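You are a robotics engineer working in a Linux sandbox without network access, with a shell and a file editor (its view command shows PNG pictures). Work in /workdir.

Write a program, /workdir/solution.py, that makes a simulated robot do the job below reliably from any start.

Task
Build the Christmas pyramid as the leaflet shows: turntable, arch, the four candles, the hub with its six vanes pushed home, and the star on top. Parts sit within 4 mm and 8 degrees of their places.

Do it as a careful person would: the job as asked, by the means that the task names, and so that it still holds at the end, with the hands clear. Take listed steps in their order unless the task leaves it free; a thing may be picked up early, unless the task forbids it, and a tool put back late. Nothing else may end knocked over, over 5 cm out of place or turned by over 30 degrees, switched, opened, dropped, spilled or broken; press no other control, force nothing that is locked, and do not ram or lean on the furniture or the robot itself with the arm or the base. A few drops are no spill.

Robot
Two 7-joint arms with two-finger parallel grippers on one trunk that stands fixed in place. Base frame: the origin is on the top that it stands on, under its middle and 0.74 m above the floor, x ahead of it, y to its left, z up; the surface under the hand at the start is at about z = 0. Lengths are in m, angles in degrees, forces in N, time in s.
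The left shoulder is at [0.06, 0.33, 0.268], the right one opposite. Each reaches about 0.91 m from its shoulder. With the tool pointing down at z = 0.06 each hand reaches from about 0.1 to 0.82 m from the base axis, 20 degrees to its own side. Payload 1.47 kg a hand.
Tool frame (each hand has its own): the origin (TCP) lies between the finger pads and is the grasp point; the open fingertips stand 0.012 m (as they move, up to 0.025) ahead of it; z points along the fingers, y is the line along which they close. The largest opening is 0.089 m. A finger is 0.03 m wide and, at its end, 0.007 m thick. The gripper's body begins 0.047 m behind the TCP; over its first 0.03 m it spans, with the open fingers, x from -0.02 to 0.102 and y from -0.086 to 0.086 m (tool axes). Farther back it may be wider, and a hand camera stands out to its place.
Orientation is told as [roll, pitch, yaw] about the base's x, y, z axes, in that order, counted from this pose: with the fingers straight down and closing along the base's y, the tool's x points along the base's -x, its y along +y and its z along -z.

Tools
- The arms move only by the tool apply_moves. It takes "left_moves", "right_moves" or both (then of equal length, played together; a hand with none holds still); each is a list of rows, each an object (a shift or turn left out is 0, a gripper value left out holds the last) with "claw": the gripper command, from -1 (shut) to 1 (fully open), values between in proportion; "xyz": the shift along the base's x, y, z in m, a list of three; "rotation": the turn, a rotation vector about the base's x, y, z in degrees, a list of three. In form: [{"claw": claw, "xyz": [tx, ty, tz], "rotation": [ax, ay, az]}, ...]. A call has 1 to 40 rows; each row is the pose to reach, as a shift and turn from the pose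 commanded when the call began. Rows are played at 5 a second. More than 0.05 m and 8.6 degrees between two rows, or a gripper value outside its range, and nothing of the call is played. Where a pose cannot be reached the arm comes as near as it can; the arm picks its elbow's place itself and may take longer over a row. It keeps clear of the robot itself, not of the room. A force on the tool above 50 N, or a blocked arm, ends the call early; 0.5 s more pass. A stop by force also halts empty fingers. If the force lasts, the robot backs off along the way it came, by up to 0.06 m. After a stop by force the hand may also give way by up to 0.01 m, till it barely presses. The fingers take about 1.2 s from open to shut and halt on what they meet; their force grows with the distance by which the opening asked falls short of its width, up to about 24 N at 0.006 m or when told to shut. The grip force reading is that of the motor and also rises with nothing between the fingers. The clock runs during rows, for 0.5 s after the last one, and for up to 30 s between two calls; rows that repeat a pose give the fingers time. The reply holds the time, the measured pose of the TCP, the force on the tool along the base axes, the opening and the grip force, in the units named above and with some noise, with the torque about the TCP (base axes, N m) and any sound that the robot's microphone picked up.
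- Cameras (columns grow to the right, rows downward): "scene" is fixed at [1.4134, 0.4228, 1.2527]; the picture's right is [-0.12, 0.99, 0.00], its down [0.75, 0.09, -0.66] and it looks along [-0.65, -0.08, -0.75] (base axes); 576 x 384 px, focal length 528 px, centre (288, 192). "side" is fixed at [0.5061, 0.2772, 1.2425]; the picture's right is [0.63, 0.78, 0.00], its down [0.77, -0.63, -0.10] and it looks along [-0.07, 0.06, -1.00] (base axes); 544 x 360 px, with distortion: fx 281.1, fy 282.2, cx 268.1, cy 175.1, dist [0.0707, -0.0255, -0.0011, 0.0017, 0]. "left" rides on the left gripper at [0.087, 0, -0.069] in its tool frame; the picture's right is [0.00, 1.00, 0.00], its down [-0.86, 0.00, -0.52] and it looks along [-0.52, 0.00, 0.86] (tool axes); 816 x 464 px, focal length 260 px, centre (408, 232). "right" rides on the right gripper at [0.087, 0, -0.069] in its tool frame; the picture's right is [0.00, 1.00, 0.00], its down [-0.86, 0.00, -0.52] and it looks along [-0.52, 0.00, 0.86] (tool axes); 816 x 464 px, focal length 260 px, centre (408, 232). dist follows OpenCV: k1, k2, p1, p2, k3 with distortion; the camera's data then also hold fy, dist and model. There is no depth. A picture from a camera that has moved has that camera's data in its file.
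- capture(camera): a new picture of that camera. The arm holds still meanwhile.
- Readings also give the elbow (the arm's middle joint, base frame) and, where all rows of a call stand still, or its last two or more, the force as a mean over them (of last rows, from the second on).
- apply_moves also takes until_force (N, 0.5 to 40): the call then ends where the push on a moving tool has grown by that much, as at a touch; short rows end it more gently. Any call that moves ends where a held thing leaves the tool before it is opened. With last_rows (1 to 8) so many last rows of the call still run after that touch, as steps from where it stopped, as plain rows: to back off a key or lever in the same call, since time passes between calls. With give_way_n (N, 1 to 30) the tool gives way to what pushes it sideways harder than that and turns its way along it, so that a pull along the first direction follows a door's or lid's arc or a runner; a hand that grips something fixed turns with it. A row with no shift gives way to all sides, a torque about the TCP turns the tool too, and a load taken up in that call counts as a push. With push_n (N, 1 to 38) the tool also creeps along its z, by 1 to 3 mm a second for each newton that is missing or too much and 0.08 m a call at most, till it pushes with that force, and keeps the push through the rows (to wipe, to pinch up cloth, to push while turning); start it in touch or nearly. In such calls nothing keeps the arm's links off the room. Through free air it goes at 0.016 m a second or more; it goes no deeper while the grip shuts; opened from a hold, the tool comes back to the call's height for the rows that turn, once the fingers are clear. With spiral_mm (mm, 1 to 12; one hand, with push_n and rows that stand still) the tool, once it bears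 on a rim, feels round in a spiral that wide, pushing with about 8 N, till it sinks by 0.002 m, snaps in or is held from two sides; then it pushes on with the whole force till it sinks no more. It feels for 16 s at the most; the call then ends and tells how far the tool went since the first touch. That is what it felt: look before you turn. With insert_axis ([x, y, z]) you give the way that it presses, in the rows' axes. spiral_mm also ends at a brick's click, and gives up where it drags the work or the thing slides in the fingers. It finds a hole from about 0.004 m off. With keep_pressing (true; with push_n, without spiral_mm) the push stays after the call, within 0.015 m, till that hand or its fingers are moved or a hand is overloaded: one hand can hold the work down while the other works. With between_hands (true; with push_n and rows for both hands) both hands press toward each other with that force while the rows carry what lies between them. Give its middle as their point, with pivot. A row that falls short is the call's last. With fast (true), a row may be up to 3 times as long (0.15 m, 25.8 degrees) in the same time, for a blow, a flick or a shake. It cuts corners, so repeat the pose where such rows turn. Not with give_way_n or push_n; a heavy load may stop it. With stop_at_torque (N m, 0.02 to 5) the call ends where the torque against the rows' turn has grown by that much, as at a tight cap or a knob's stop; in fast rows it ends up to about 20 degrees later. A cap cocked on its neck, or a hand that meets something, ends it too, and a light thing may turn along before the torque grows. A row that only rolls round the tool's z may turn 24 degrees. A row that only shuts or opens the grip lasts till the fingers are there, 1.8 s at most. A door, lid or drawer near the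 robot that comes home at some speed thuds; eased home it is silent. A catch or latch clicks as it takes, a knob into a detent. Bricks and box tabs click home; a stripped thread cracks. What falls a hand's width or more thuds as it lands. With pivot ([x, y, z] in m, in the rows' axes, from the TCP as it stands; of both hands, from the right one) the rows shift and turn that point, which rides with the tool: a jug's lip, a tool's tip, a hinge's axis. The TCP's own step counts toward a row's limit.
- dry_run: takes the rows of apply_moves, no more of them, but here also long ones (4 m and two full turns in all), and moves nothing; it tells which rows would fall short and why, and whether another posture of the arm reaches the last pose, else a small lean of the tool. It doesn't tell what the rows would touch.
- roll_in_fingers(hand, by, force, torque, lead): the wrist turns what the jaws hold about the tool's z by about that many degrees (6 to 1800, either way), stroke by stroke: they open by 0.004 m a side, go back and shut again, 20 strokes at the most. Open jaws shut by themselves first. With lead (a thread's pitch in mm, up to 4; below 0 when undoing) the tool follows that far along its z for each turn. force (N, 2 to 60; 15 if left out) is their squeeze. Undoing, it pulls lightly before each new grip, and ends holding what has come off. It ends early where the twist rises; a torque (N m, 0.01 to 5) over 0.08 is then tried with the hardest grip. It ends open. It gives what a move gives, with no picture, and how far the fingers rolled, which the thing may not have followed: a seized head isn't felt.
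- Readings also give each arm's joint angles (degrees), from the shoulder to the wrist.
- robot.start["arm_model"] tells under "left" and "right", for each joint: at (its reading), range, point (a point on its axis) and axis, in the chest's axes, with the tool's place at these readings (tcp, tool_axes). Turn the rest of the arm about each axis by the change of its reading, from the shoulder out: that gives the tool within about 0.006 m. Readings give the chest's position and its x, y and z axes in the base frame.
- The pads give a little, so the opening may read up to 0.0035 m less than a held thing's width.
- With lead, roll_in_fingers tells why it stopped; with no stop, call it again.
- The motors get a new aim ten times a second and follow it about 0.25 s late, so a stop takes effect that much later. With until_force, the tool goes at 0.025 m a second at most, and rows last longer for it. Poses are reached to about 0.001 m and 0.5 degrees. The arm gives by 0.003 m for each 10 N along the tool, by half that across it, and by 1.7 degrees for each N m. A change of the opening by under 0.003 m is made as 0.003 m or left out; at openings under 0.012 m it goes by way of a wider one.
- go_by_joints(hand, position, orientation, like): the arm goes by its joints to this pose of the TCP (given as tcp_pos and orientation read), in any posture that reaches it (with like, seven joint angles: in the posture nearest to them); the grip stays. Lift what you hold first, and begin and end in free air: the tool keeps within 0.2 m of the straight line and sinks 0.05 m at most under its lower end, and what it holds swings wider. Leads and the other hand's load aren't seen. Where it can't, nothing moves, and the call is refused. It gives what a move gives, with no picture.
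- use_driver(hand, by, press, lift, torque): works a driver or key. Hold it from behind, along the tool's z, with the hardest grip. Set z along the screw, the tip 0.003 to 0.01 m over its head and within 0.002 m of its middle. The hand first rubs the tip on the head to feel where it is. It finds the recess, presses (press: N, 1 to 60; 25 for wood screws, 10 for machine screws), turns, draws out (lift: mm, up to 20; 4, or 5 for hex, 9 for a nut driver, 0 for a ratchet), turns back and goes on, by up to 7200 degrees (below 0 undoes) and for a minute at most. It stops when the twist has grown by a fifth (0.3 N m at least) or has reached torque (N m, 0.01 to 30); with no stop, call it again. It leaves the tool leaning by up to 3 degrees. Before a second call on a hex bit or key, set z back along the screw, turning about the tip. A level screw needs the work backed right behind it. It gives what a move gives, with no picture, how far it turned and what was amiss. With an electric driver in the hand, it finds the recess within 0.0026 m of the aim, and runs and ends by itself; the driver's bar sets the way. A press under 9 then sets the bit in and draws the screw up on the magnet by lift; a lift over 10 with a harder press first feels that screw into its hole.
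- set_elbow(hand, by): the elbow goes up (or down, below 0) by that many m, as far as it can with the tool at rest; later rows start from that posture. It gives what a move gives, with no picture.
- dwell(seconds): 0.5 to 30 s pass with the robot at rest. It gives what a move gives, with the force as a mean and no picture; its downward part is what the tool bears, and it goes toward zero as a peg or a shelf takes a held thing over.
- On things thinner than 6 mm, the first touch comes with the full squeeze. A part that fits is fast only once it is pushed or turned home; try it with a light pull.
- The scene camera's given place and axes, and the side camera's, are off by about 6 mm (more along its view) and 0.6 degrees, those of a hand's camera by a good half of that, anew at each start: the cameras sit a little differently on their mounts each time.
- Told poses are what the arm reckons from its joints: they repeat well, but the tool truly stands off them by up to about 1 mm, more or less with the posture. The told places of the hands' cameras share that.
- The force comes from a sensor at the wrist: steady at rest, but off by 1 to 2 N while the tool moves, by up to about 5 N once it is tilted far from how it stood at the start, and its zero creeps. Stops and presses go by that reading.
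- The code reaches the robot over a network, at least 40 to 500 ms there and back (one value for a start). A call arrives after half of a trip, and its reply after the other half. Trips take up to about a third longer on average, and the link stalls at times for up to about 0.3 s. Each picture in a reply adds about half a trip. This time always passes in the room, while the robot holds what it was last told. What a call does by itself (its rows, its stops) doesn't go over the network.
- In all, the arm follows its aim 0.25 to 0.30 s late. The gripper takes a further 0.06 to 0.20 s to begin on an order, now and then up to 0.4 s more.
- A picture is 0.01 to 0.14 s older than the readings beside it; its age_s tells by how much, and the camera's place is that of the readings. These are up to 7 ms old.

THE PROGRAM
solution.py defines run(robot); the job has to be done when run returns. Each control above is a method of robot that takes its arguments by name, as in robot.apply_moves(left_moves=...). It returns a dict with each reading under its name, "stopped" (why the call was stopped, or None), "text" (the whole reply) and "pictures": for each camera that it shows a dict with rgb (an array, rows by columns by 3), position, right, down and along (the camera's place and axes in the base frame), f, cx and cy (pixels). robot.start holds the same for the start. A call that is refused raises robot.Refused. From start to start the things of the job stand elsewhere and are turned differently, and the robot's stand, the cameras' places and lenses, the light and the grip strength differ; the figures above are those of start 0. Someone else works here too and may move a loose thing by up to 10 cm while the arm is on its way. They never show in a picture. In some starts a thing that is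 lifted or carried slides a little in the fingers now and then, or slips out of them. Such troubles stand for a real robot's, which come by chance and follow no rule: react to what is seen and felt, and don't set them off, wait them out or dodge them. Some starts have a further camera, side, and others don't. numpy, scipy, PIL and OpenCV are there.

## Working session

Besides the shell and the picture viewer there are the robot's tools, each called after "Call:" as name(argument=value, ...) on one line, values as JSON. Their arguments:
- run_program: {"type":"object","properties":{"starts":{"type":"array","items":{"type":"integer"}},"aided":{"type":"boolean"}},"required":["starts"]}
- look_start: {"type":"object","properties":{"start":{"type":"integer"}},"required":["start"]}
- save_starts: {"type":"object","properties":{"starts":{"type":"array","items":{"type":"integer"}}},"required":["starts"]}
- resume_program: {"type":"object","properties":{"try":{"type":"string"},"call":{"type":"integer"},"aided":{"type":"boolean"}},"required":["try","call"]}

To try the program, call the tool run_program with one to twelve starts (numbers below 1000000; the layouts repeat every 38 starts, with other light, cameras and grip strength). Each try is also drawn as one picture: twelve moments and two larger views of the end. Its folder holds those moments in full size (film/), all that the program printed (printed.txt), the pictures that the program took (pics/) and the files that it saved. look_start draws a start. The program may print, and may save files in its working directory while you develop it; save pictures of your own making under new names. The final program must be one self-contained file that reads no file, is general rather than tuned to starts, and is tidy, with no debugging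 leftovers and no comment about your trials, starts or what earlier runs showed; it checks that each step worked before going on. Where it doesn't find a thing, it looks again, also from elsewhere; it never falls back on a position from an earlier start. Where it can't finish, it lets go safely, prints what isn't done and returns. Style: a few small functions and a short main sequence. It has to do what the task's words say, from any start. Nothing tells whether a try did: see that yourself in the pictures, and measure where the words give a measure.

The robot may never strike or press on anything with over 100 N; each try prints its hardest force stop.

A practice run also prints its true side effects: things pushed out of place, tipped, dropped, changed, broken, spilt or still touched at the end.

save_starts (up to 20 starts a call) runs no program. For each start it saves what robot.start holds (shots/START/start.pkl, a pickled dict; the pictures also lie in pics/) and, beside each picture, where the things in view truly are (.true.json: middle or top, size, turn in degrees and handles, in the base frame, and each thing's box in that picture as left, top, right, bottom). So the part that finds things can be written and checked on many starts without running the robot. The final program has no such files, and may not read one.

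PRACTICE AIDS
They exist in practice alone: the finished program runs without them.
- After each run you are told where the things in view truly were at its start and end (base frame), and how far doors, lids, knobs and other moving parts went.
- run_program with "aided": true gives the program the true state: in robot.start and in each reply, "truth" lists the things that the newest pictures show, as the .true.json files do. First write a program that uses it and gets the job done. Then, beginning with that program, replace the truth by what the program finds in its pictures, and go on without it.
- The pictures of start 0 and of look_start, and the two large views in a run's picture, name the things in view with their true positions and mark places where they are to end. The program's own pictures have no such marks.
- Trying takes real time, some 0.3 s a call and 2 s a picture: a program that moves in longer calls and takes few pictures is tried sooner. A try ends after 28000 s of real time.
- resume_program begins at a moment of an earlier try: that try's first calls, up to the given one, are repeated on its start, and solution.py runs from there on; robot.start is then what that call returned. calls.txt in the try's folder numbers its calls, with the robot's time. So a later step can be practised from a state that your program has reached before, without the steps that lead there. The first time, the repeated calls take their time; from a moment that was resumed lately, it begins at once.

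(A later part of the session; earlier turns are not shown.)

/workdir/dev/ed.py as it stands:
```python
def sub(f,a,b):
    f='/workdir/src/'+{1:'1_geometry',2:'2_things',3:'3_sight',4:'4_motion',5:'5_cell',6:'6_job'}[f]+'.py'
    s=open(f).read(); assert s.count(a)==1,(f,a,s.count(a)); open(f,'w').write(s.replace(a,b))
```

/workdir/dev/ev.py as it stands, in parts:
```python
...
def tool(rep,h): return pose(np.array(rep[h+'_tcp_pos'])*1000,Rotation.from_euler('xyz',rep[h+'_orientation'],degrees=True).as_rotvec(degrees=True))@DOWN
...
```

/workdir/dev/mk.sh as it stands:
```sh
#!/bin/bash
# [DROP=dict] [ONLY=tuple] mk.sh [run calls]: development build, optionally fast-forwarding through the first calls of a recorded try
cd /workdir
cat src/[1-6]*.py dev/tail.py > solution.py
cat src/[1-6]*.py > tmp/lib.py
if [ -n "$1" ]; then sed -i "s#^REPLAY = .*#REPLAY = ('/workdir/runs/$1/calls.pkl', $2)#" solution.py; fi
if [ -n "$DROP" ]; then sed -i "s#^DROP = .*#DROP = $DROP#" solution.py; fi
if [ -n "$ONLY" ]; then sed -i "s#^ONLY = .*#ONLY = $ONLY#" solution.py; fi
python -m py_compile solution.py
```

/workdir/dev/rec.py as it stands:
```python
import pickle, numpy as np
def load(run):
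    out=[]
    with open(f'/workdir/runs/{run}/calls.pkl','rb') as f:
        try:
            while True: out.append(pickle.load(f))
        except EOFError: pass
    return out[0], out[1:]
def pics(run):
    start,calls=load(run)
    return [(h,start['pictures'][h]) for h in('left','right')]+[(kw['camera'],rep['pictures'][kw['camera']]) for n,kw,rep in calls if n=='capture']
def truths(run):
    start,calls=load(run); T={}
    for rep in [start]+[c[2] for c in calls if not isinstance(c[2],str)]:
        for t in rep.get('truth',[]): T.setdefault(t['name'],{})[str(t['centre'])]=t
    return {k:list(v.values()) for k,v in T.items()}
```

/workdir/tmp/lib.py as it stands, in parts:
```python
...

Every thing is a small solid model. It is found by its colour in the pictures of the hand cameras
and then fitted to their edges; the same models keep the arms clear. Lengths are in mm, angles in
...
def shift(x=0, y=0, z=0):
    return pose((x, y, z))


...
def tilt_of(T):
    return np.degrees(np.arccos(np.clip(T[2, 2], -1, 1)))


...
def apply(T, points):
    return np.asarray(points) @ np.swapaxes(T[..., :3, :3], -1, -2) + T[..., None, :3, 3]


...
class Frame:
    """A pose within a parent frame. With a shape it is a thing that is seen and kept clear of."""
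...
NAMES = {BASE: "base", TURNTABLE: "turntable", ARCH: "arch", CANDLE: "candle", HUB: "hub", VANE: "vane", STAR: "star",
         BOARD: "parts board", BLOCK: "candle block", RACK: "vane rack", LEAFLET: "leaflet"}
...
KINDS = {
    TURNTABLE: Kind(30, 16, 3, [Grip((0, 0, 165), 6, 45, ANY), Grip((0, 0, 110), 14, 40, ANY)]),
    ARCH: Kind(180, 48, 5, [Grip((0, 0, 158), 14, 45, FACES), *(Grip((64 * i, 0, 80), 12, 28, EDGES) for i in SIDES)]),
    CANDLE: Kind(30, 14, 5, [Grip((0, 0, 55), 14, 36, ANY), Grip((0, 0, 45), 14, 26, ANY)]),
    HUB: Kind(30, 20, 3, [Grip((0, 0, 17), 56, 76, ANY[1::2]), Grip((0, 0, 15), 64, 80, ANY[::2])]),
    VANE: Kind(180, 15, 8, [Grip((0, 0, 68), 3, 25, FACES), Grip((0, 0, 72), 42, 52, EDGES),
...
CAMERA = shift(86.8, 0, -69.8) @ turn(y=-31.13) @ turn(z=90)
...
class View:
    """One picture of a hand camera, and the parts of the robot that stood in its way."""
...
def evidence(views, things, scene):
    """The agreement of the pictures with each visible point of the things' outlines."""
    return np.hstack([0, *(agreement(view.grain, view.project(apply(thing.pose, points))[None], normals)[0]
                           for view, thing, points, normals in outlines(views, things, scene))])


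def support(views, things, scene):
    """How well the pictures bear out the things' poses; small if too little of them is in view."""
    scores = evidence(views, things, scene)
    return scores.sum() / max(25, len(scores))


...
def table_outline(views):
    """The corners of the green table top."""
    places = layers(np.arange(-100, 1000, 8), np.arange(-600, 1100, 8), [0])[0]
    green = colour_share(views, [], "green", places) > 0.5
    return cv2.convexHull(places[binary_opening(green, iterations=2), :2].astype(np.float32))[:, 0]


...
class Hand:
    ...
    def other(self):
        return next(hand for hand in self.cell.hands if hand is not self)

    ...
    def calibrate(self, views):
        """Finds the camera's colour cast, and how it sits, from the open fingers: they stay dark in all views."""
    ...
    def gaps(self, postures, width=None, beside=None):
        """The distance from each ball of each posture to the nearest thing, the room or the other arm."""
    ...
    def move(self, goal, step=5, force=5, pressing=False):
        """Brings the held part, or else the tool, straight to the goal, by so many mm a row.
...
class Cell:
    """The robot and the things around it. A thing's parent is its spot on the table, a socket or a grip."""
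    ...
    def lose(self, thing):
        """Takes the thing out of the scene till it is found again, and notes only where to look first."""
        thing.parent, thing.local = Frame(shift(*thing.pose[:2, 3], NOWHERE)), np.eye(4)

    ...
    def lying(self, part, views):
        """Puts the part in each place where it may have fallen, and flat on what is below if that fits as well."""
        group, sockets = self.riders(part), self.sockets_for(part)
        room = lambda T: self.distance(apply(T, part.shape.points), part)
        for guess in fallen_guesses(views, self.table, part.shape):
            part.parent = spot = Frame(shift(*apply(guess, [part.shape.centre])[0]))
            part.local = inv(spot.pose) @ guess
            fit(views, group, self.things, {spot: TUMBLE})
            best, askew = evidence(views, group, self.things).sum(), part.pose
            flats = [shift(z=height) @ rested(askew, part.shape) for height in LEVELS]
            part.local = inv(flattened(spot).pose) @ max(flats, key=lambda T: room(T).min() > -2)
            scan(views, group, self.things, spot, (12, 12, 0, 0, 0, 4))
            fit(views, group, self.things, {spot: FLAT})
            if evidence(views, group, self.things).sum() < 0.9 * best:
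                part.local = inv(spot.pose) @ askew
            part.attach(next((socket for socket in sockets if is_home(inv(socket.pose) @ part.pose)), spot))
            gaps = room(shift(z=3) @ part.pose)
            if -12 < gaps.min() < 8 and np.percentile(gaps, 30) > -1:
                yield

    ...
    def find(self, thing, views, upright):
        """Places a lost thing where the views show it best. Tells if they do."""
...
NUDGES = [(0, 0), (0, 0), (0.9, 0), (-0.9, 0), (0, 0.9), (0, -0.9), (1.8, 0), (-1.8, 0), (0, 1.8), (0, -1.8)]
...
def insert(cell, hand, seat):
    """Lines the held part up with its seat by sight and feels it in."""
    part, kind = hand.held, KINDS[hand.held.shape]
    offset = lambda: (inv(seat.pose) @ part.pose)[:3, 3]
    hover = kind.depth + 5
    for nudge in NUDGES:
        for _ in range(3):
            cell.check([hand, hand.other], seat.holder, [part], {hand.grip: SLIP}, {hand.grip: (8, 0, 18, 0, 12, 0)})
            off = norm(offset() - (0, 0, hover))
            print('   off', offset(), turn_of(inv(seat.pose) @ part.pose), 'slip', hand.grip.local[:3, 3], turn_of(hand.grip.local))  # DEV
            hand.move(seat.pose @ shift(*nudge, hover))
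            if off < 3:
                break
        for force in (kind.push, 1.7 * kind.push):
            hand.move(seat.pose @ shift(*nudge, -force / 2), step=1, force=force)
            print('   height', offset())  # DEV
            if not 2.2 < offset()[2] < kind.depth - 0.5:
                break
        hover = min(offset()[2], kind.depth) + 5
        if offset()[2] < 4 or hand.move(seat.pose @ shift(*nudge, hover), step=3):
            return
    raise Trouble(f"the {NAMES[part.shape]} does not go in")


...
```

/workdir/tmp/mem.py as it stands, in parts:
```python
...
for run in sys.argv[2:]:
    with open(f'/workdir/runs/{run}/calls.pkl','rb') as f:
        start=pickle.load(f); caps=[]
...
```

```bash
cd /workdir; awk '/===== vane/{n++} n==6' runs/038_start386/log.txt | awk '/===== star/{exit} 1' | cut -c1-200 | tail -n +16 | head -70
```

```text
   [366 1687s/2.4] capture right
   see hub 0.63 [398.2 235.7 196.6] y-125.0 t0.4 e[-0.8 -2.5 -1.4] | vane 0.82 [429.1 279.  211.5] y145.4 t88.8 e[-1.  -2.  -0.6]
   off [ 0.03  0.74 40.28] [-0.97  0.17 -1.8 ] slip [ 0.2   0.06 10.36] [-0.49 -0.41  1.22]
   [367 1696s/7.8] apply_m left t=675.7 [462.5 327.7 211.1] [-90.5, 36.6, -35.0] F [-1.3, 0.0, 1.4] w 3.2  
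   [368 1697s/1.6] capture left
   [369 1699s/1.9] capture right
   see hub 0.42 [397.5 236.2 196.9] y-125.8 t0.9 e[-1.5 -2.1 -1.1] | vane 0.85 [417.4 264.5 212.7] y145.4 t89.9 e[-1.2 -0.2  0.8]
   off [ 1.27  0.78 21.75] [1.17 0.48 0.58] slip [1.63 0.13 8.97] [-0.45 -0.52  0.61]
   [370 1704s/4.2] apply_m left t=677.9 [462.8 325.8 209.7] [-89.6, 35.8, -35.5] F [-1.5, -0.3, 1.0] w 3.2  
   [371 1714s/9.9] apply_m left t=680.9 [459.6 320.2 210.4] [-89.7, 35.8, -35.5] F [-1.2, 0.4, 1.4] w 3.2  stopped in row 12 (left hand): the force on the tool changed by as much as was asked; the com
   height [-0.18 -0.84 16.28]
   [372 1718s/4.0] apply_m left t=682.1 [462.  323.  211.5] [-89.7, 35.8, -35.5] F [-1.5, -0.3, 1.0] w 3.2  
   [373 1720s/1.9] capture left
   [374 1722s/2.2] capture right
   see hub 0.41 [396.2 234.6 196.8] y-125.9 t0.6 e[-1.7 -1.6 -1.2] | vane 0.85 [415.8 261.  212.1] y144.8 t89.3 e[-1.1 -0.1  0.7]
   off [ 0.4   1.13 19.96] [-0.29  0.44  0.02] slip [1.83 0.18 8.75] [-0.43 -0.51  0.38]
   [375 1729s/5.8] apply_m left t=684.2 [461.9 323.  210. ] [-89.7, 35.8, -35.5] F [-1.4, -0.3, 0.9] w 3.2  
   [376 1740s/11.1] apply_m left t=687.5 [457.6 318.3 210.2] [-89.2, 35.9, -35.0] F [-1.3, 0.3, 1.3] w 3.2  stopped in row 13 (left hand): the force on the tool changed by as much as was asked; the co
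   height [ 0.06 -1.3  16.43]
   [377 1744s/4.3] apply_m left t=688.7 [460.9 320.3 209.9] [-91.3, 35.7, -36.8] F [-1.3, -0.2, 1.1] w 3.2  
   [378 1746s/2.1] capture left
   [379 1749s/2.3] capture right
   see hub 0.40 [394.3 232.2 196.9] y-126.0 t0.6 e[-1.5 -1.8 -1.1] | vane 0.85 [414.3 258.4 212.3] y143.6 t90.5 e[-1.4  0.2  1. ]
   off [ 0.36  1.68 19.87] [ 0.15 -0.18 -0.02] slip [1.87 0.22 8.79] [-0.41 -0.55  0.33]
   [380 1755s/5.8] apply_m left t=690.9 [459.7 321.3 208.5] [-91.2, 35.7, -36.8] F [-1.4, -0.1, 1.5] w 3.2  
   [381 1766s/10.6] apply_m left t=693.8 [456.9 316.3 208.3] [-91.4, 35.9, -36.8] F [-0.8, 0.5, 1.2] w 3.2  stopped in row 11 (left hand): the force on the tool changed by as much as was asked; the co
   height [ 0.52 -0.46 16.45]
   [382 1770s/4.1] apply_m left t=695.0 [458.7 319.4 209.4] [-91.4, 35.9, -36.8] F [-1.6, -0.3, 1.2] w 3.2  
   [383 1772s/2.0] capture left
   [384 1774s/2.1] capture right
   see hub 0.61 [393.2 230.3 197.1] y-125.2 t1.1 e[-1.6 -2.4 -0.9] | vane 0.83 [412.4 255.8 211.2] y143.4 t90.9 e[-1.4 -2.4  0.5]
   off [-0.4   1.09 18.61] [-0.62 -0.52  0.2 ] slip [ 0.26  0.22 10.2 ] [-0.22 -0.44  0.64]
   [385 1781s/6.4] apply_m left t=697.2 [459.  320.3 208.1] [-91.9, 35.5, -36.6] F [-1.5, -0.3, 1.2] w 3.2  
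   [386 1792s/10.5] apply_m left t=700.4 [455.5 315.7 208. ] [-91.8, 35.5, -36.5] F [-0.9, 0.4, 0.9] w 3.2  stopped in row 12 (left hand): the force on the tool changed by as much as was asked; the co
   height [-1.29 -0.29 14.99]
   [387 1796s/4.6] apply_m left t=701.6 [457.4 319.2 208.9] [-91.9, 35.5, -36.6] F [-1.8, -0.3, 1.1] w 3.2  
   [388 1798s/1.9] capture left
   [389 1801s/2.5] capture right
   see hub 0.61 [392.3 229.2 197.2] y-125.2 t1.0 e[-1.5 -2.6 -0.8] | vane 0.83 [412.  255.1 211.1] y143.6 t91.3 e[-1.1 -1.9  0.1]
   off [-0.65  1.   19.27] [ 0.04 -0.42 -0.15] slip [ 0.2   0.24 10.26] [-0.22 -0.39  0.65]
   [390 1807s/5.6] apply_m left t=703.7 [458.5 320.4 208.6] [-91.9, 35.5, -36.6] F [-1.9, -0.1, 1.2] w 3.2  
   [391 1827s/20.3] apply_m left t=709.7 [445.7 303.5 209.8] [-91.1, 35.4, -36.3] F [-1.4, 0.9, 1.5] w 3.2  stopped in row 26 (left hand): the force on the tool changed by as much as was asked; the co
   height [ 0.27 -0.93  0.68]
   [392 1831s/4.0] apply_m left t=711.0 [445.6 303.5 209.7] [-91.1, 35.4, -36.3] F [-1.3, 0.2, 1.3] w 24.8  
   [393 1840s/9.2] apply_m left t=713.8 [471.5 339.9 209.1] [-91.1, 35.4, -36.3] F [-1.8, 0.1, 1.0] w 24.8  
   [394 1843s/2.1] capture left
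   [395 1845s/2.1] capture right
   see vane 0.87 [399.8 239.4 211.1] y144.3 t90.6 e[-1.4 -2.5 -0.4] | hub 0.62 [391.7 228.3 197.5] y-125.3 t1.1 e[-1.1 -2.4 -1.5]
   seated [-0.24 -0.02  0.47] [-0.35  0.27  0.03]
   [396 1849s/4.2] apply_m right t=715.8 [392.8 231.7 241.2] [2.7, -1.4, -155.4] F [0.1, -0.5, 0.8] w 76.4  
   [397 1852s/3.2] apply_m right t=718.4 [392.8 233.5 285.8] [2.8, -1.5, -155.5] F [0.0, 0.1, 0.8] w 76.4  
```

```bash
cd /workdir; cat dev/ev.py; for d in runs/038_* runs/036_* runs/035_* runs/034_* runs/033_*; do [ -d $d ] && OMP_NUM_THREADS=1 python dev/ev.py $(basename $d) | head -3 | cut -c1-200; done 2>&1 | head -90
```

```text
# ev.py run...: what truly happened: things that moved without a hand, slips in the fingers, end state
import sys; sys.path.insert(0,'/workdir/dev'); sys.path.insert(0,'/workdir/tmp')
from rec import *; from lib import *
np.set_printoptions(precision=1, suppress=True, linewidth=200)
def tool(rep,h): return pose(np.array(rep[h+'_tcp_pos'])*1000,Rotation.from_euler('xyz',rep[h+'_orientation'],degrees=True).as_rotvec(degrees=True))@DOWN
for run in sys.argv[1:]:
    start,calls=load(run); calls=[c for c in calls if not isinstance(c[2],str)]; print('==',run)
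    state=start; known={}; held={}; last={}
    for n,(name,kw,rep) in enumerate([('start',{},start)]+calls):
        if 'left_tcp_pos' in rep:
            for h in('left','right'):
                if state[h+'_width']>.0025 and rep[h+'_width']<.001: print(f'  [{n}] {h} EMPTY at',np.array(rep[h+'_tcp_pos'])*1000,name,'t',rep['time_s'])
            state=rep
        for h in('left','right'):
            if any('claw' in r for r in kw.get(h+'_moves',[])): held.pop(h,None); held.update({h:None} if kw[h+'_moves'][0]['claw']<-.99 else {})
        for t in rep.get('truth',[]):
            c=np.array(t['centre'])*1000; nm=t['name'].split()[-1]
            if nm not in('vane','candle'): last[nm]=t
            inhand=False
            for h in held:
                l=apply(inv(tool(state,h)),[c])[0]
                if abs(l[1])<3 and abs(l[0])<(25 if nm in("vane","candle") else 60) and -10<l[2]<110 and abs(state[h+'_width']*1000-{'vane':3,'candle':14,'arch':14,'hub':56,'star':4,'turntable':6}.get(nm,99))<2 and not(nm=='vane' and l[2]>65):
                    inhand=True
                    if held[h] is None or norm(l-held[h])>2.2:
                        if held[h] is not None or '-v' in sys.argv: print(f'  [{n}] {h} {nm} in hand',held[h],'->',l,'tilt',t['tilt'],name,'tcp',tool(state,h)[:3,3])
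                        held[h]=l
            if nm in('rack','block','board','base','leaflet','hub','star','turntable','arch') and not inhand:
                if nm in known and norm(c-known[nm])>4 and not(nm in('hub','star','turntable','arch') and 'base' in known and norm((c-known['base'])[:2])<4): print(f'  [{n}] {nm} moved',known[nm],'->',c,'yaw',t['yaw'])
                known[nm]=c
        vanes=[np.array(t['centre'])*1000 for t in rep.get('truth',[]) if t['name'].endswith('vane') and t['centre'][2]>.19]
        if len(vanes)==6 and 'hub' in last: radii=np.array([norm((v-np.array(last['hub']['centre'])*1000)[:2]) for v in vanes]); last['radii']=radii
    print('  vane radii',last.get('radii'))
== 038_start381
  vane radii [56.3 56.8 56.1 55.5 55.9 56.1]
== 038_start383
  vane radii [55.7 56.2 56.1 56.6 56.2 56.6]
== 038_start384
  [52] right EMPTY at [155.5  81.7 209.9] apply_moves t 122.2
  [157] left candle in hand [-0.8 -0.4 26.9] -> [-0.4  0.  29.3] tilt 1 apply_moves tcp [398.1 317.2 103.3]
== 038_start385
  vane radii [55.9 56.6 57.  57.3 56.9 56. ]
== 038_start386
  vane radii [56.2 55.9 56.6 57.1 56.4 56. ]
== 038_start387
  [297] left vane in hand [-0.2  0.9 33.7] -> [-1.8  0.1 38.5] tilt 145 go_by_joints tcp [442.5 358.8 212.4]
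  vane radii [56.3 56.1 55.9 56.3 56.7 56.9]
== 038_start388
  vane radii None
== 038_start389
  vane radii [55.9 56.9 57.  56.4 55.6 56. ]
== 038_start405
  vane radii [56.4 56.  56.2 56.4 57.4 56.2]
== 038_start406
  [243] left vane in hand [ 1.4 -1.5 35.5] -> [ 0.8  0.6 35. ] tilt 90 go_by_joints tcp [295.8 538.4 391. ]
  [244] left vane in hand [ 0.8  0.6 35. ] -> [-0.4  0.7 38.2] tilt 145 go_by_joints tcp [444.6 358.7 211.6]
== 038_start407
  vane radii [58.6 58.2 57.1 56.4 56.  56.2]
== 038_start409
  vane radii [56.  56.4 56.1 55.5 56.8 57.1]
== 036_start1000
  [125] left candle in hand [-0.6  0.7 27.3] -> [ 0.3 -1.3 28.9] tilt 1 go_by_joints tcp [399.9 318.8 123.9]
  [208] left EMPTY at [506.4 556.1 251.4] apply_moves t 408.5
== 036_start1001
  [210] left EMPTY at [618.2 285.2 169.9] apply_moves t 469.1
  [275] left EMPTY at [647.2 334.1 198.6] apply_moves t 651.5
== 036_start1002
  [215] left EMPTY at [677.9 295.4 128.8] apply_moves t 414.1
  [279] left EMPTY at [729.7 352.9 169.7] apply_moves t 541.8
== 036_start1003
  [33] left EMPTY at [ 72.1 130.7 238.5] go_by_joints t 88.2
  [60] left turntable in hand [-1.3  0.1 77.2] -> [-3.7 -0.1 78.6] tilt 9 go_by_joints tcp [-32.9 153.  307.8]
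== 036_start1004
  [206] left EMPTY at [529.  423.3 155.8] apply_moves t 410.8
  [266] left EMPTY at [585.3 316.7 129. ] apply_moves t 543.6
== 036_start1005
  [30] turntable moved [ 206. -132.   98.] -> [266. -97.  97.] yaw -53.0
  [31] left EMPTY at [258.4 -83.4 247.5] apply_moves t 78.5
== 036_start1006
  [32] turntable moved [156. 214.  98.] -> [306. 134.  27.] yaw 40.0
  [33] left EMPTY at [137.8 238.2 457.7] apply_moves t 85.7
== 036_start1008
  [32] left EMPTY at [128.6 180.1 220.3] apply_moves t 83.5
  [89] left EMPTY at [203.2  88.1 252.1] apply_moves t 221.0
== 036_start1009
  [30] right EMPTY at [222.  110.9 232.2] apply_moves t 75.2
  [81] arch moved [155. 175.  94.] -> [285. 206.  95.] yaw -170.0
== 036_start1010
  [32] turntable moved [105. 160.  98.] -> [ 96. 102.  98.] yaw 36.0
  [33] left EMPTY at [ 93.8 100.9 389.8] apply_moves t 87.2
== 035_start137
  [56] right arch in hand [-0.8 -0.6 85.8] -> [-0.4 -0.4 95. ] tilt 0 apply_moves tcp [140.6  70.9 253. ]
  [248] left EMPTY at [628.9 290.1 128.1] apply_moves t 493.7
```

```bash
cd /workdir; awk '/===== vane/{n++} n==1' runs/038_start407/log.txt | cut -c1-260 | tail -n +14 | head -26; python - <<'E'
import sys; sys.path.insert(0,'/workdir/dev')
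from rec import *
start,calls=load('038_start407')
n=0
for c in calls:
    if isinstance(c[2],str): continue
    n+=1
    if c[0]=='apply_moves' and c[1].get('until_force')==8: print(n,c[2]['text'][-900:]); break
E
```

```text
   [206 870s/9.2] go_by_j left t=387.6 [356.3 442.3 268.8] [38.3, -12.4, -158.2] F [0.6, -0.3, -0.8] w 3.2 [-44 -15   0 130  30  92 -24] 
   [207 873s/3.0] go_by_j left t=389.0 [408.4 365.4 213.2] [70.8, -29.7, -150.4] F [1.3, -0.4, -0.6] w 3.2 [-42   0  -2 142  61  91 -24] 
   [208 875s/2.1] capture left
   [209 876s/1.6] capture right
   see hub 0.76 [400.  236.4 199.9] y145.4 t0.6 e[-0.1 -1.4  1.9] | vane 0.85 [404.1 288.3 212.2] y174.5 t90.0 e[-0.8 -0.9  1.2]
   off [-0.71 -0.99 38.92] [-0.91 -0.39 -0.53] slip [-0.03 -0.06 10.59] [-0.42 -0.45  0.7 ]
   [210 881s/4.4] apply_m left t=391.2 [405.5 347.7 213.6] [71.2, -30.8, -149.6] F [1.5, -0.4, -0.9] w 3.2  
   [211 883s/1.5] capture left
   [212 884s/1.5] capture right
   see hub 0.77 [400.  236.3 199.7] y145.5 t1.0 e[-0.2 -1.4  1.7] | vane 0.83 [402.8 270.5 213.8] y174.8 t91.2 e[ 0.1 -1.6  0.8]
   off [ 0.1   0.56 21.11] [ 0.46 -0.13  0.17] slip [-0.07 -0.1  10.7 ] [-0.82 -0.55  0.74]
   [213 887s/2.3] apply_m left t=392.8 [405.  346.1 213.4] [71.2, -30.8, -149.6] F [1.2, -0.2, -0.8] w 3.2  
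   [214 897s/10.8] apply_m left t=398.2 [404.5 326.5 213.8] [70.8, -30.2, -149.5] F [2.2, 5.3, -2.8] w 3.2  
   height [-0.9  -1.28  2.  ]
   [215 900s/2.8] apply_m left t=399.4 [403.6 323.3 213.5] [71.2, -30.6, -149.7] F [1.4, -0.5, -1.0] w 24.8  
   [216 905s/4.7] apply_m left t=402.1 [388.7 364.3 226.6] [71.2, -30.6, -149.7] F [1.4, -0.5, -0.8] w 24.8  
   [217 907s/1.7] capture left
   [218 908s/1.7] capture right
   see vane 0.85 [400.7 250.5 213. ] y175.3 t90.8 e[-1.1 -1.7  1.4] | hub 0.72 [399.6 235.5 199.4] y145.7 t1.1 e[-0.6 -2.2  1.3]
   seated [-0.24 -0.03  1.85] [ 0.03  0.11 -1.23]
   [219 913s/4.3] go_by_j left t=404.5 [389.  364.3 487. ] [71.1, -30.4, -149.5] F [1.4, -0.5, -1.0] w 24.8 [-41 -23  -8 122  65 112  14] 
   [220 918s/5.0] go_by_j left t=406.6 [318.4 510.2 390.9] [0.0, 0.1, -167.2] F [0.3, 0.0, -0.8] w 24.8 [-37 -30   1 118   1  92 -23] 
   [221 920s/1.8] apply_m right t=407.8 [399.2 236.8 240.2] [0.4, 0.0, -124.6] F [-0.5, 0.2, -0.2] w 76.5  
   [222 922s/1.6] apply_m right t=409.6 [399.3 236.7 262. ] [0.4, 0.1, -124.6] F [-0.4, 0.0, -0.1] w 76.5  
   [223 924s/2.2] apply_m right t=412.6 [399.1 236.  264.6] [0.2, -0.1, 175.9] F [-0.5, 0.1, -0.1] w 76.5  
   [224 925s/1.4] capture right
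214 time_s: 398.2
left_tcp_pos: [0.4045, 0.3265, 0.2138]
left_orientation: [70.8, -30.2, -149.5]
left_force: [2.2, 5.3, -2.8]
left_wrist_torque: [0.1, -0.06, -0.12]
left_width: 0.0032
left_gripper_force: 24.1
left_joint angles: [-39.5, -6.2, 0.0, 148.2, 65.2, 88.1, -22.6]
left_elbow: [0.076, 0.3431, 0.5652]
right_tcp_pos: [0.3999, 0.2343, 0.2405]
right_orientation: [0.5, -0.3, -124.6]
right_force: [-1.3, -5.4, 1.2]
right_wrist_torque: [-0.19, 0.02, 0.03]
right_width: 0.056
right_gripper_force: 27.5
right_joint angles: [57.5, 42.2, 3.1, 54.4, -2.5, 83.8, 4.7]
right_elbow: [0.184, -0.1299, 0.4502]
left joints allow a turn about the tool's z of: [150.0, -190.0]
chest position: [0.0001, -0.0, 0.2681]
chest axes: [[1.0, 0.0, 0.0], [0.0, 1.0, 0.0], [0.0, 0.0, 1.0]]
```

```bash
cd /workdir; for d in runs/038_* runs/03[0-5]_*; do awk '/===== /{v=($2=="vane")} v&&/   height/{gsub(/[][]/," "); h=h" "$4} v&&/seated/{gsub(/[][]/," "); printf "%s/%s |",h,$4; h=""} END{print ""}' $d/log.txt | sed "s#^#$(basename $d | cut -c1-3,10-) #" | cut -c1-170; done | grep '|' | head -60
```

```text
038381  0.8/0.37 | 1.21/0.37 | 0.81/0.36 | 0.88/0.43 | 0.84/0.28 | 1.84/0.53 |
038383  1.5/0.91 | 0.08/0.49 | 0.28/0.8 | 0.32/0.49 | 0.41/0.46 | 1.71/0.13 |
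038384  0.3/0.31 | 0.94/0.85 | 15.38 0.11/0.52 | 0.46/0.37 | 0.37/0.45 | 14.15 0.18/0.34 |
038385  2.75 1.06/0.94 | 1.04/0.95 | 0.29/0.53 | 0.04/0.68 | 0.42/0.87 | 14.95 -0.02/0.51 |
038386  0.74/0.36 | 0.39/0.64 | -0.25/0.44 | 0.58/0.63 | 0.3/0.47 | 16.28 16.43 16.45 14.99 0.68/0.47 |
038387  0.46/0.52 | 0.71/0.49 | 0.52/0.52 | 0.36/0.49 | 0.22/0.43 | 0.22/0.45 |
038389  1.18/0.39 | 0.54/0.38 | 0.04/0.35 | 0.27/0.33 | -0.22/0.46 | 0.46/0.4 |
038405  0.55/0.4 | 1.76/1.22 | 0.04/0.44 | 0.72/0.32 | 1.27/0.37 | 0.72/0.44 |
038406  0.05/0.51 | 0.72/0.48 | 0.45/0.56 | -0.37/0.47 | -0.23/0.37 | 1.19/1.03 |
038407  2./1.85 | 1.3/1.93 | 1.28/1.77 | -0.4/0.36 | -0.75/0.34 | -0.24/0.36 |
038409  0.78/0.93 | 0.36/1.11 | 0.37/0.46 | -0.17/0.44 | -0.03/0.48 | 0.35/0.48 |
031137  1.22/0.39 | 0.96/0.5 | 0.94/0.32 | 1.21/0.37 | 1.42/0.48 |
031214  1.13/0.53 | 2.88 1.05/0.53 | 1.3/0.18 | 0.53/0.58 | 1.32/0.49 | 1.98/0.64 |
031219  2.41 0.84/0.5 | 1.74/0.42 | 1.76/0.42 | 1.5/0.36 | 1.79/0.43 | 2.26 2.09/0.14 |
031230  1.03/0.79 | 1.4/1.38 | 0.27/0.53 | -0.05/0.4 | 0.19/0.46 | 0.25/0.47 |
031238  1.12/0.46 | 1.28/0.44 | 1.46/0.47 | 1.33/0.43 | 1.31/0.42 | 1.32/0.44 |
035137  1.23/0.39 | 1.57/0.56 | 0.73/0.43 | 16.37 1.22/0.34 | 1.44/0.47 | 0.74/0.46 |
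```

```bash
cd /workdir; python - <<'E'
import sys; sys.path.insert(0,'/workdir/dev')
from rec import *
import numpy as np
start,calls=load('038_start386')
n=0
for c in calls:
    if isinstance(c[2],str): continue
    n+=1
    if 364<=n<=398 and c[0]=='apply_moves':
        r=c[2]; print(n,'L' if 'left_moves' in c[1] else 'R',c[1].get('until_force'),r['right_tcp_pos'],r['right_orientation'],r['right_force'],r['left_force'],str(r['stopped'])[:40])
    if 364<=n<=402 and c[0]=='capture':
        print('     ',[(t['name'],t['centre'],t['tilt']) for t in c[2]['truth'] if t['name'].endswith(('base','hub'))])
    if n==371: print(c[2]['text'][-700:])
E
```

```text
      [('pyramid hub', [0.399, 0.238, 0.217], 0), ('pyramid base', [0.4, 0.237, 0.019], 0)]
      [('pyramid hub', [0.399, 0.238, 0.217], 0), ('pyramid base', [0.4, 0.237, 0.019], 0)]
367 L 5 [0.3985, 0.2385, 0.2409] [1.9, -0.3, -155.2] [0.1, 0.3, 0.6] [-1.3, 0.0, 1.4] None
      [('pyramid hub', [0.399, 0.238, 0.217], 0), ('pyramid base', [0.4, 0.237, 0.019], 0)]
      [('pyramid hub', [0.399, 0.238, 0.217], 0), ('pyramid base', [0.4, 0.237, 0.019], 0)]
370 L 5 [0.3985, 0.2385, 0.2409] [1.9, -0.3, -155.2] [-0.2, 0.3, 0.6] [-1.5, -0.3, 1.0] None
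371 L 8 [0.397, 0.2367, 0.2407] [2.2, -0.8, -155.3] [-0.4, -0.1, 0.6] [-1.2, 0.4, 1.4] stopped in row 12 (left hand): the force
3.9, 45.5, -12.0, 84.9, 47.1, 134.4, 153.0]
left_elbow: [0.295, 0.4001, 0.437]
right_tcp_pos: [0.397, 0.2367, 0.2407]
right_orientation: [2.2, -0.8, -155.3]
right_force: [-0.4, -0.1, 0.6]
right_wrist_torque: [-0.04, 0.01, -0.01]
right_width: 0.056
right_gripper_force: 27.4
right_joint angles: [55.7, 45.2, 8.5, 49.2, -7.3, 87.9, 37.5]
right_elbow: [0.1907, -0.124, 0.437]
left joints allow a turn about the tool's z of: [360.0, -30.0]
chest position: [-0.0001, 0.0, 0.2681]
chest axes: [[1.0, 0.0, 0.0], [0.0, 1.0, 0.0], [0.0, 0.0, 1.0]]
stopped in row 12 (left hand): the force on the tool changed by as much as was asked; the commanded pose now lies on the row's line, as far along as the tool got
372 L 5 [0.3971, 0.2366, 0.2407] [2.2, -0.8, -155.3] [0.4, 0.3, 0.6] [-1.5, -0.3, 1.0] None
      [('pyramid hub', [0.398, 0.236, 0.217], 0), ('pyramid base', [0.4, 0.237, 0.019], 0)]
      [('pyramid hub', [0.398, 0.236, 0.217], 0), ('pyramid base', [0.4, 0.237, 0.019], 0)]
375 L 5 [0.3971, 0.2366, 0.2407] [2.2, -0.8, -155.3] [0.3, 0.4, 0.7] [-1.4, -0.3, 0.9] None
376 L 8 [0.3955, 0.2348, 0.241] [2.5, -1.3, -155.4] [0.1, -0.1, 0.7] [-1.3, 0.3, 1.3] stopped in row 13 (left hand): the force
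377 L 5 [0.3956, 0.2348, 0.241] [2.5, -1.2, -155.4] [0.3, 0.4, 0.7] [-1.3, -0.2, 1.1] None
      [('pyramid hub', [0.396, 0.234, 0.217], 1), ('pyramid base', [0.4, 0.237, 0.019], 0)]
      [('pyramid hub', [0.396, 0.234, 0.217], 1), ('pyramid base', [0.4, 0.237, 0.019], 0)]
380 L 5 [0.3956, 0.2349, 0.241] [2.5, -1.3, -155.4] [0.3, 0.3, 0.8] [-1.4, -0.1, 1.5] None
381 L 8 [0.3942, 0.2334, 0.2407] [2.8, -1.5, -155.5] [-0.2, -0.2, 0.7] [-0.8, 0.5, 1.2] stopped in row 11 (left hand): the force
382 L 5 [0.3943, 0.2335, 0.2407] [2.7, -1.5, -155.4] [0.6, 0.3, 0.7] [-1.6, -0.3, 1.2] None
      [('pyramid hub', [0.395, 0.233, 0.217], 1), ('pyramid base', [0.4, 0.237, 0.019], 0)]
      [('pyramid hub', [0.395, 0.233, 0.217], 1), ('pyramid base', [0.4, 0.237, 0.019], 0)]
385 L 5 [0.3943, 0.2335, 0.2407] [2.7, -1.5, -155.4] [0.4, 0.3, 0.6] [-1.5, -0.3, 1.2] None
386 L 8 [0.3933, 0.2325, 0.2409] [2.7, -1.4, -155.4] [0.2, -0.1, 0.8] [-0.9, 0.4, 0.9] stopped in row 12 (left hand): the force
387 L 5 [0.3934, 0.2325, 0.2409] [2.7, -1.4, -155.4] [1.0, 0.6, 0.9] [-1.8, -0.3, 1.1] None
      [('pyramid hub', [0.394, 0.232, 0.217], 1), ('pyramid base', [0.4, 0.237, 0.019], 0)]
      [('pyramid hub', [0.394, 0.232, 0.217], 1), ('pyramid base', [0.4, 0.237, 0.019], 0)]
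390 L 5 [0.3934, 0.2325, 0.2409] [2.7, -1.4, -155.4] [0.7, 0.5, 0.9] [-1.9, -0.1, 1.2] None
391 L 8 [0.3927, 0.2316, 0.2413] [2.7, -1.5, -155.4] [1.0, 0.3, 0.7] [-1.4, 0.9, 1.5] stopped in row 26 (left hand): the force
392 L None [0.3928, 0.2317, 0.2412] [2.7, -1.4, -155.4] [1.1, 0.6, 0.5] [-1.3, 0.2, 1.3] None
393 L 5 [0.3928, 0.2317, 0.2412] [2.7, -1.4, -155.4] [0.9, 0.5, 0.5] [-1.8, 0.1, 1.0] None
      [('pyramid hub', [0.393, 0.231, 0.218], 1), ('pyramid base', [0.399, 0.237, 0.019], 0)]
      [('pyramid hub', [0.393, 0.231, 0.218], 1), ('pyramid base', [0.399, 0.237, 0.019], 0)]
396 R None [0.3928, 0.2317, 0.2412] [2.7, -1.4, -155.4] [0.1, -0.5, 0.8] [-1.7, -0.1, 1.3] None
397 R 5 [0.3928, 0.2335, 0.2858] [2.8, -1.5, -155.5] [0.0, 0.1, 0.8] [-1.6, 0.0, 1.2] None
      [('pyramid hub', [0.4, 0.237, 0.217], 0), ('pyramid base', [0.399, 0.237, 0.019], 0)]
```

```bash
cd /workdir; for d in runs/038_*; do awk '/===== /{v=($2=="vane")} v&&/   height/{s=(p~/stopped/)?"S":"-"; gsub(/[][]/," "); printf "%s%s ",s,$4} {p=$0} END{print ""}' $d/log.txt | sed "s#^#$(basename $d | cut -c1-3,10-) #" | cut -c1-170; done; for d in runs/038_*; do echo $(basename $d) $(grep -o "base 0\.[0-9]* \[[^]]*\] y[-0-9.]*" $d/log.txt | sed -n '1p;$p'); done
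```

```text
038381 -0.8 -1.21 -0.81 -0.88 -0.84 -1.84 
038383 -1.5 -0.08 -0.28 -0.32 -0.41 S1.71 
038384 -0.3 -0.94 S15.38 -0.11 -0.46 -0.37 S14.15 -0.18 
038385 S2.75 -1.06 -1.04 -0.29 -0.04 -0.42 S14.95 --0.02 
038386 -0.74 -0.39 --0.25 -0.58 -0.3 S16.28 S16.43 S16.45 S14.99 S0.68 
038387 -0.46 -0.71 -0.52 -0.36 -0.22 -0.22 
038388 
038389 -1.18 -0.54 -0.04 -0.27 --0.22 -0.46 
038405 -0.55 -1.76 -0.04 -0.72 -1.27 -0.72 
038406 -0.05 -0.72 -0.45 --0.37 --0.23 -1.19 
038407 -2. -1.3 -1.28 --0.4 --0.75 --0.24 
038409 -0.78 S0.36 -0.37 --0.17 --0.03 -0.35 
038_start381 base 0.76 [399.8 236.8 0.1] y45.1 base 0.63 [400.4 236.8 -0. ] y45.2
038_start383 base 0.79 [398.4 236.3 -1.3] y45.0 base 0.67 [398.9 237.8 -0. ] y45.0
038_start384 base 0.70 [399.3 235.4 -1.1] y44.9 base 0.56 [400.1 236.7 0.2] y45.1
038_start385 base 0.72 [400. 236.8 0.7] y-135.0 base 0.61 [400.1 237. 0.5] y-135.0
038_start386 base 0.76 [398.8 236.9 -0.3] y-134.9 base 0.65 [400.2 236. 0.1] y-134.8
038_start387 base 0.71 [399.7 236. -0.2] y-135.1 base 0.61 [399.6 236.8 0.2] y-135.0
038_start388
038_start389 base 0.77 [400.1 237.6 -0.1] y-135.4 base 0.65 [399.5 236.3 0.1] y-135.2
038_start405 base 0.74 [365. 200.3 -0.2] y44.8 base 0.67 [364.8 203.2 0.2] y44.8
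038_start406 base 0.75 [398.5 237.1 0.8] y45.1 base 0.61 [401.2 237.3 0.3] y44.9
038_start407 base 0.77 [399.8 236. -0.5] y44.9 base 0.62 [398.1 237.2 0.6] y45.2
038_start409 base 0.81 [398.1 236.6 -0.8] y-135.0 base 0.66 [399.8 237.4 0.1] y-135.0
```

```bash
cd /workdir; python - <<'E'
import sys,glob,os; sys.path.insert(0,'/workdir/dev')
from rec import *
import numpy as np
for run in sorted(glob.glob('runs/038_*')):
    start,calls=load(os.path.basename(run)); calls=[c for c in calls if not isinstance(c[2],str)]
    out=[]; prev=None
    for c in calls:
        if c[0]=='apply_moves' and c[1].get('until_force') in (8,13.6):
            r=c[2]; f=np.array(r['right_force'])-prev['right_force']
            out.append(f"{'S' if r['stopped'] else ''}{np.linalg.norm(f[:2]):.1f}"+('*' if 'sound' in r['text'] or 'click' in r['text'] else ''))
        if c[0]=='apply_moves': prev=c[2]
    print(run[9:],*out)
E
grep -h -o "sound[^|]*\|click[^|]*\|thud[^|]*" runs/038_*/log.txt | sort | uniq -c | sort -rn | head
```

```text
start381 5.1 6.2 6.8 5.4 5.7 5.4
start383 5.5 5.2 6.0 5.1 5.0 S1.2
start384 6.0 6.0 S0.3 5.5 4.3 4.9 S0.3 7.8
start385 S0.5 7.0 5.5 5.3 4.8 5.1 S0.3 4.2
start386 6.3 5.5 5.9 5.1 6.6 S0.4 S0.5 S0.7 S0.4 S0.4
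start387 4.7 5.3 5.6 5.5 4.9 5.8
start388
start389 6.0 4.4 5.0 5.5 5.1 5.6
start405 5.4 5.7 5.7 6.4 6.2 6.1
start406 4.7 5.7 5.5 4.9 4.6 5.9
start407 5.6 4.6 6.0 4.0 4.6 4.8
start409 6.4 S0.2 4.5 5.2 4.1 4.8
```

```bash
cd /workdir; cat > tmp/e4.py <<'E'
import sys; sys.path.insert(0,'/workdir/dev')
from ed import sub
sub(5,'''            gaps = room(shift(z=3) @ part.pose)
            if -12 < gaps.min() < 8 and np.percentile(gaps, 30) > -1:
''','''            gaps, lowest = room(shift(z=3) @ part.pose), apply(part.pose, part.shape.points)[:, 2].min()
            if -12 < gaps.min() < 8 and np.percentile(gaps, 30) > -1 and lowest > -5:
''')
sub(6,'''    hover = kind.depth + 5
    for nudge in NUDGES:''','''    hover, steady = kind.depth + 5, hand.other.tool.pose
    for nudge in NUDGES:''')
sub(6,'''shift(*nudge, -force / 2), step=1''','''shift(*nudge, -force), step=1''')
sub(6,'''        hover = min(offset()[2], kind.depth) + 5
        if offset()[2] < 4 or hand.move(seat.pose @ shift(*nudge, hover), step=3):
            return
''','''        hover = offset()[2] + 5
        if offset()[2] < 4 or hand.move(seat.pose @ shift(*nudge, hover), step=3) and offset()[2] < kind.depth - 2:
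            return
        if hand.other.anchored:  # it has given way to the push
            hand.other.move(steady @ inv(hand.other.tool.pose) @ hand.other.held.pose)
''')
E
python tmp/e4.py; dev/mk.sh; cat dev/finds.py dev/cases.py; ls cases | wc -l; ls cases | tr '\n' ' '
```

```text
# finds.py [-v] [-n views] case...: runs the present finder on stored cases
import sys,pickle,io,contextlib,time,os; sys.path.insert(0,'/workdir/tmp')
import lib; from lib import *
np.set_printoptions(precision=1, suppress=True, linewidth=200)
lib.report=lambda *a:0
class R: start=pickle.load(open('/workdir/shots/0/start.pkl','rb'))
def load_case(path):
    c=pickle.load(open(path,'rb')); cell=Cell(R); cell.table=c['table']
    for t,(T,h) in list(zip(cell.things,c['things']))[1:]:
        if h is None: t.parent=Frame(shift(*T[:2,3],T[2,3] if T[2,3]<-999 else 0)); t.local=inv(t.parent.pose)@T
    for t,(T,h) in list(zip(cell.things,c['things']))[1:]:
        if h is not None:
            S=[s for s in cell.homes.get(t.shape,[])+cell.seats[t.shape] if s.holder is cell.things[h]]
            t.parent=min(S,key=lambda s:norm((s.pose-T)[:3,3])); t.local=inv(t.parent.pose)@T
    views=[]
    for pic,cam,parts in c['views']:
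        v=View(pic,CAMERA,c.get("gains",{}).get(len(views),1),[Frame(T,shape=Shape(s)) for T,s in parts]); v.camera.local=cam; v.mount=inv(v.tool)@cam; views.append(v)
    return cell,cell.things[c['lost']],views,c
if __name__=='__main__':
  args=[a for a in sys.argv[1:] if a!='-v']
  for path in args:
    cell,thing,views,c=load_case(path); true=np.array(c['true'][0]['centre'])*1000 if c['true'] else np.zeros(3); res=[]
    for n in [*range(9 if c['upright'] else 4,len(views),4),len(views)]:
        t=time.time()
        with contextlib.redirect_stdout(sys.stdout if '-v' in sys.argv else (out:=io.StringIO())): ok=cell.find(thing,views[:n],c['upright'])
        res.append(f"{n}:{time.time()-t:.0f}s")
        if ok: res.append(f"err {apply(thing.pose,[thing.shape.centre])[0]-true} tilt {tilt_of(thing.pose):.0f} low {apply(thing.pose,thing.shape.points)[:,2].min():.1f} {"socket" if thing.holder else ""} support {support(views[:n],[thing],cell.things):.2f}"); break
    print(os.path.basename(path)[:-4],true,c['true'] and c['true'][0]['tilt'],*res,'' if ok else 'NOT FOUND',flush=True)
# cases.py run...: replays a try with its own program and stores each search (scene, views, truth) as a test case
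import sys,os,pickle,io,contextlib,importlib.util,numpy as np
os.environ['DRAW']='0'
sys.path.insert(0,'/workdir/dev'); from rec import load
class Loose:
    class Refused(Exception): pass
    def __init__(s,run): s.start,c=load(run); s.old=[x for x in c if not isinstance(x[2],str)]; s.last=s.start; s.truth=s.start['truth']; s.n=0
    def __getattr__(s,name):
        def call(**kw):
            while name!='go_by_joints' and s.old[0][0]=='go_by_joints': s.old.pop(0)
            if s.old[0][0]!=name:
                if name=='go_by_joints': return {**s.last,'stopped':None}
                raise SystemExit(f'differs {name} {s.old[0][0]} {len(s.old)}')
            rep=s.old.pop(0)[2]; s.truth=rep.get('truth',s.truth); s.n+=1
            if name!='capture': s.last=rep
            return rep
        return call
for run in sys.argv[1:]:
    os.makedirs('/tmp/replay',exist_ok=True); os.chdir('/tmp/replay')
    spec=importlib.util.spec_from_file_location('old',f'/workdir/runs/{run}/solution.py'); m=importlib.util.module_from_spec(spec); spec.loader.exec_module(m)
    find0=m.Cell.find; count={}; search0=m.Cell.search; N=[0]
    def search(self,thing,*a,**k): N[0]+=1; return search0(self,thing,*a,**k)
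    def find(self,thing,views,upright):
        if not upright or thing.shape is m.STAR and len(views)>9:
            name=m.NAMES[thing.shape]; seen={}
            for rep in truths[-len(views):]:
                for t in rep:
                    if t['name'].endswith(name): seen[tuple(np.round(t['centre'],2))]=t
            known=[m.apply(t.pose,[t.shape.centre])[0] for t in self.things if t.shape is thing.shape and not m.is_lost(t)]
            true=[t for t in seen.values() if all(np.linalg.norm(np.array(t['centre'])*1000-k)>8 for k in known)]
            pickle.dump(dict(things=[(t.pose,self.things.index(t.holder) if t.holder else None) for t in self.things],lost=self.things.index(thing),table=self.table,upright=upright,true=true[-1:],gains={i:next((h.gains for h in self.hands if h.mount is v.mount),1) for i,v in enumerate(views)} if hasattr(self.left,'gains') else {},
              views=[(v.picture,v.camera.pose,[(p.pose,p.shape.solids) for p in v.robot_parts]) for v in views]),open(f'/workdir/cases/{run}_{N[0]:02d}_{name.replace(" ","")}.pkl','wb'))
        return find0(self,thing,views,upright)
    m.Cell.find,m.Cell.search=find,search; truths=[]; look0=m.Hand.look
    def look(self): v=look0(self); truths.append(self.cell.robot.truth); return v
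    m.Hand.look=look
    if getattr(m,'DROP',0)=='mixed':
        if int(load(run)[0]['left_joint angles'][0]*10)%2: m.DROP,m.ONLY={'vane':4},tuple(m.NAMES.values())
        else: m.DROP,m.ONLY=dict(turntable=1,arch=1,candle=2,hub=1,star=1),('turntable','arch','candle','hub','star')
    try:
        with contextlib.redirect_stdout(open('/tmp/replay/log%s.txt'%run,'w')): m.plain_run(Loose(run))
    except (SystemExit,IndexError) as e: print(run,'stopped',e)
82
029_start233_09_vane.pkl 029_start233_10_vane.pkl 029_start233_11_vane.pkl 029_start233_12_vane.pkl 029_start234_09_vane.pkl 029_start235_09_vane.pkl 029_start235_10_vane.pkl 029_start235_11_vane.pkl 029_start235_12_vane.pkl 030_start236_08_star.pkl 030_start236_09_turntable.pkl 030_start237_09_turntable.pkl 030_start238_09_turntable.pkl 030_start239_09_turntable.pkl 030_start239_10_arch.pkl 030_start239_11_candle.pkl 036_start1000_09_vane.pkl 036_start1000_10_vane.pkl 036_start1000_11_vane.pkl 036_start1000_12_vane.pkl 036_start1000_13_vane.pkl 036_start1000_14_vane.pkl 036_start1001_09_vane.pkl 036_start1001_10_vane.pkl 036_start1001_11_vane.pkl 036_start1001_12_vane.pkl 036_start1001_13_vane.pkl 036_start1001_14_vane.pkl 036_start1001_15_vane.pkl 036_start1002_09_vane.pkl 036_start1002_10_vane.pkl 036_start1003_09_turntable.pkl 036_start1003_10_arch.pkl 036_start1004_09_vane.pkl 036_start1004_10_vane.pkl 036_start1004_11_vane.pkl 036_start1004_12_vane.pkl 036_start1004_13_vane.pkl 036_start1006_09_turntable.pkl 036_start1006_10_arch.pkl 036_start1006_11_candle.pkl 036_start1008_09_turntable.pkl 036_start1008_10_arch.pkl 036_start1008_11_candle.pkl 036_start1009_09_turntable.pkl 036_start1009_10_arch.pkl 036_start1010_09_turntable.pkl 036_start1010_10_arch.pkl 036_start1010_11_candle.pkl 036_start1010_12_candle.pkl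 036_start1010_13_candle.pkl 036_start1010_14_hub.pkl 036_start1010_15_star.pkl 037_start1002_09_vane.pkl 037_start1002_10_vane.pkl 037_start1002_11_vane.pkl 037_start1002_12_vane.pkl 037_start1002_13_vane.pkl 037_start1002_14_vane.pkl 037_start1002_15_vanerack.pkl 037_start1002_16_vane.pkl 037_start1002_17_vane.pkl 037_start1002_18_vane.pkl 037_start1011_09_vane.pkl 037_start1011_10_vane.pkl 037_start1011_11_vane.pkl 037_start1011_12_vane.pkl 037_start1011_13_vane.pkl 037_start1011_14_vane.pkl 037_start1013_09_turntable.pkl 037_start1013_10_arch.pkl 037_start1013_11_arch.pkl 037_start1013_12_candle.pkl 037_start1016_09_turntable.pkl 037_start1016_10_vane.pkl 037_start1016_11_vane.pkl 037_start1016_12_vane.pkl 037_start1016_13_vane.pkl 037_start1016_14_vane.pkl 037_start1016_15_vane.pkl 037_start1016_16_vane.pkl 037_start1016_17_vane.pkl 
```

```bash
cd /workdir; export OMP_NUM_THREADS=1; cat > tmp/moved.py <<'E'
# the finder with all hypotheses, on things that truly stand upright
import sys,io,contextlib,time,pickle; sys.path.insert(0,'/workdir/dev'); sys.path.insert(0,'/workdir/tmp')
import lib; import numpy as np; lib.report=lambda *a:0
from lib import *
for run in sys.argv[1:]:
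    with open(f'/workdir/runs/{run}/calls.pkl','rb') as f:
        start=pickle.load(f); caps=[]
        while len(caps)<9:
            c=pickle.load(f)
            if not isinstance(c[2],str) and c[0]=='capture': caps.append(c)
    class R: pass
    R.start=start; cell=Cell(R); views=[]
    for hand in cell.hands:
        own=[View(c[2]['pictures'][hand.name],CAMERA) for c in caps if c[1]['camera']==hand.name]
        for v in own: v.robot_parts=[Frame(v.tool,shape=p.shape) for p in (hand.fingers,hand.housing)]
        views+=hand.calibrate(own)
    cell.table=table_outline(views); out=[]
    with contextlib.redirect_stdout(io.StringIO()):
        for thing in cell.loose: cell.find(thing,views,True)
        for thing in cell.loose:
            if thing.shape in KINDS:
                T,kept=thing.pose,(thing.parent,thing.local)
                near=sorted(views,key=lambda v:-len(evidence([v],[thing],cell.things)))[:4]
                cell.lose(thing); ok=cell.find(thing,near,False)
                out.append(f"{NAMES[thing.shape]} {ok} d{norm((thing.pose-T)[:3,3]):.1f} t{tilt_of(thing.pose):.0f} s{support(near,[thing],cell.things):.2f}")
                thing.parent,thing.local=kept
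    print(run[4:],*out,sep=' | ',flush=True)
E
(python tmp/moved.py 038_start381 038_start383 038_start384 038_start385 038_start386 038_start387 > tmp/m1.txt 2>&1 &) ; python dev/cases.py 038_start384 038_start406; python dev/finds.py cases/038*; python tmp/moved.py 038_start389 038_start405 038_start406 ; sleep 20; cat tmp/m1.txt
```

```text
038_start384_09_arch [156.  82.  94.] 0 4:8s err [-0.3 -0.9 -0.3] tilt 0 low 11.5 socket support 0.69 
038_start384_10_hub [411. -12.  19.] 0 4:8s err [-0.4 -0.4  0. ] tilt 0 low 0.0  support 0.82 
038_start384_11_hub [542. 403.  28.] 90 4:8s err [-1.1 -0.6  0. ] tilt 90 low 0.0  support 0.76 
038_start406_09_vane [686. 330.  55.] 96 4:7s err [ 3.8 -4.8  0. ] tilt 0 low 12.0  support 0.64 
start389 | turntable True d0.2 t0 s0.65 | hub True d0.3 t0 s0.84 | star True d0.3 t0 s0.68
start405 | turntable True d0.5 t0 s0.64 | hub True d0.4 t0 s0.84 | star True d0.5 t0 s0.60
start406 | turntable True d0.8 t0 s0.67 | hub True d0.8 t0 s0.80 | star True d0.6 t1 s0.57
start381 | turntable True d0.2 t0 s0.66 | hub True d0.9 t0 s0.82 | star True d0.4 t0 s0.60
start383 | turntable True d0.3 t0 s0.66 | hub True d0.3 t0 s0.83 | star True d0.2 t0 s0.56
start384 | turntable True d0.6 t0 s0.66 | hub True d0.4 t0 s0.82 | star True d1.0 t0 s0.58
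start385 | turntable True d0.3 t0 s0.72 | hub True d0.4 t0 s0.82 | star True d0.2 t0 s0.56
start386 | turntable True d0.4 t0 s0.69 | hub True d0.4 t0 s0.82 | star True d0.3 t0 s0.63
start387 | turntable True d0.5 t0 s0.67 | hub True d0.6 t0 s0.79 | star True d0.3 t0 s0.63
```

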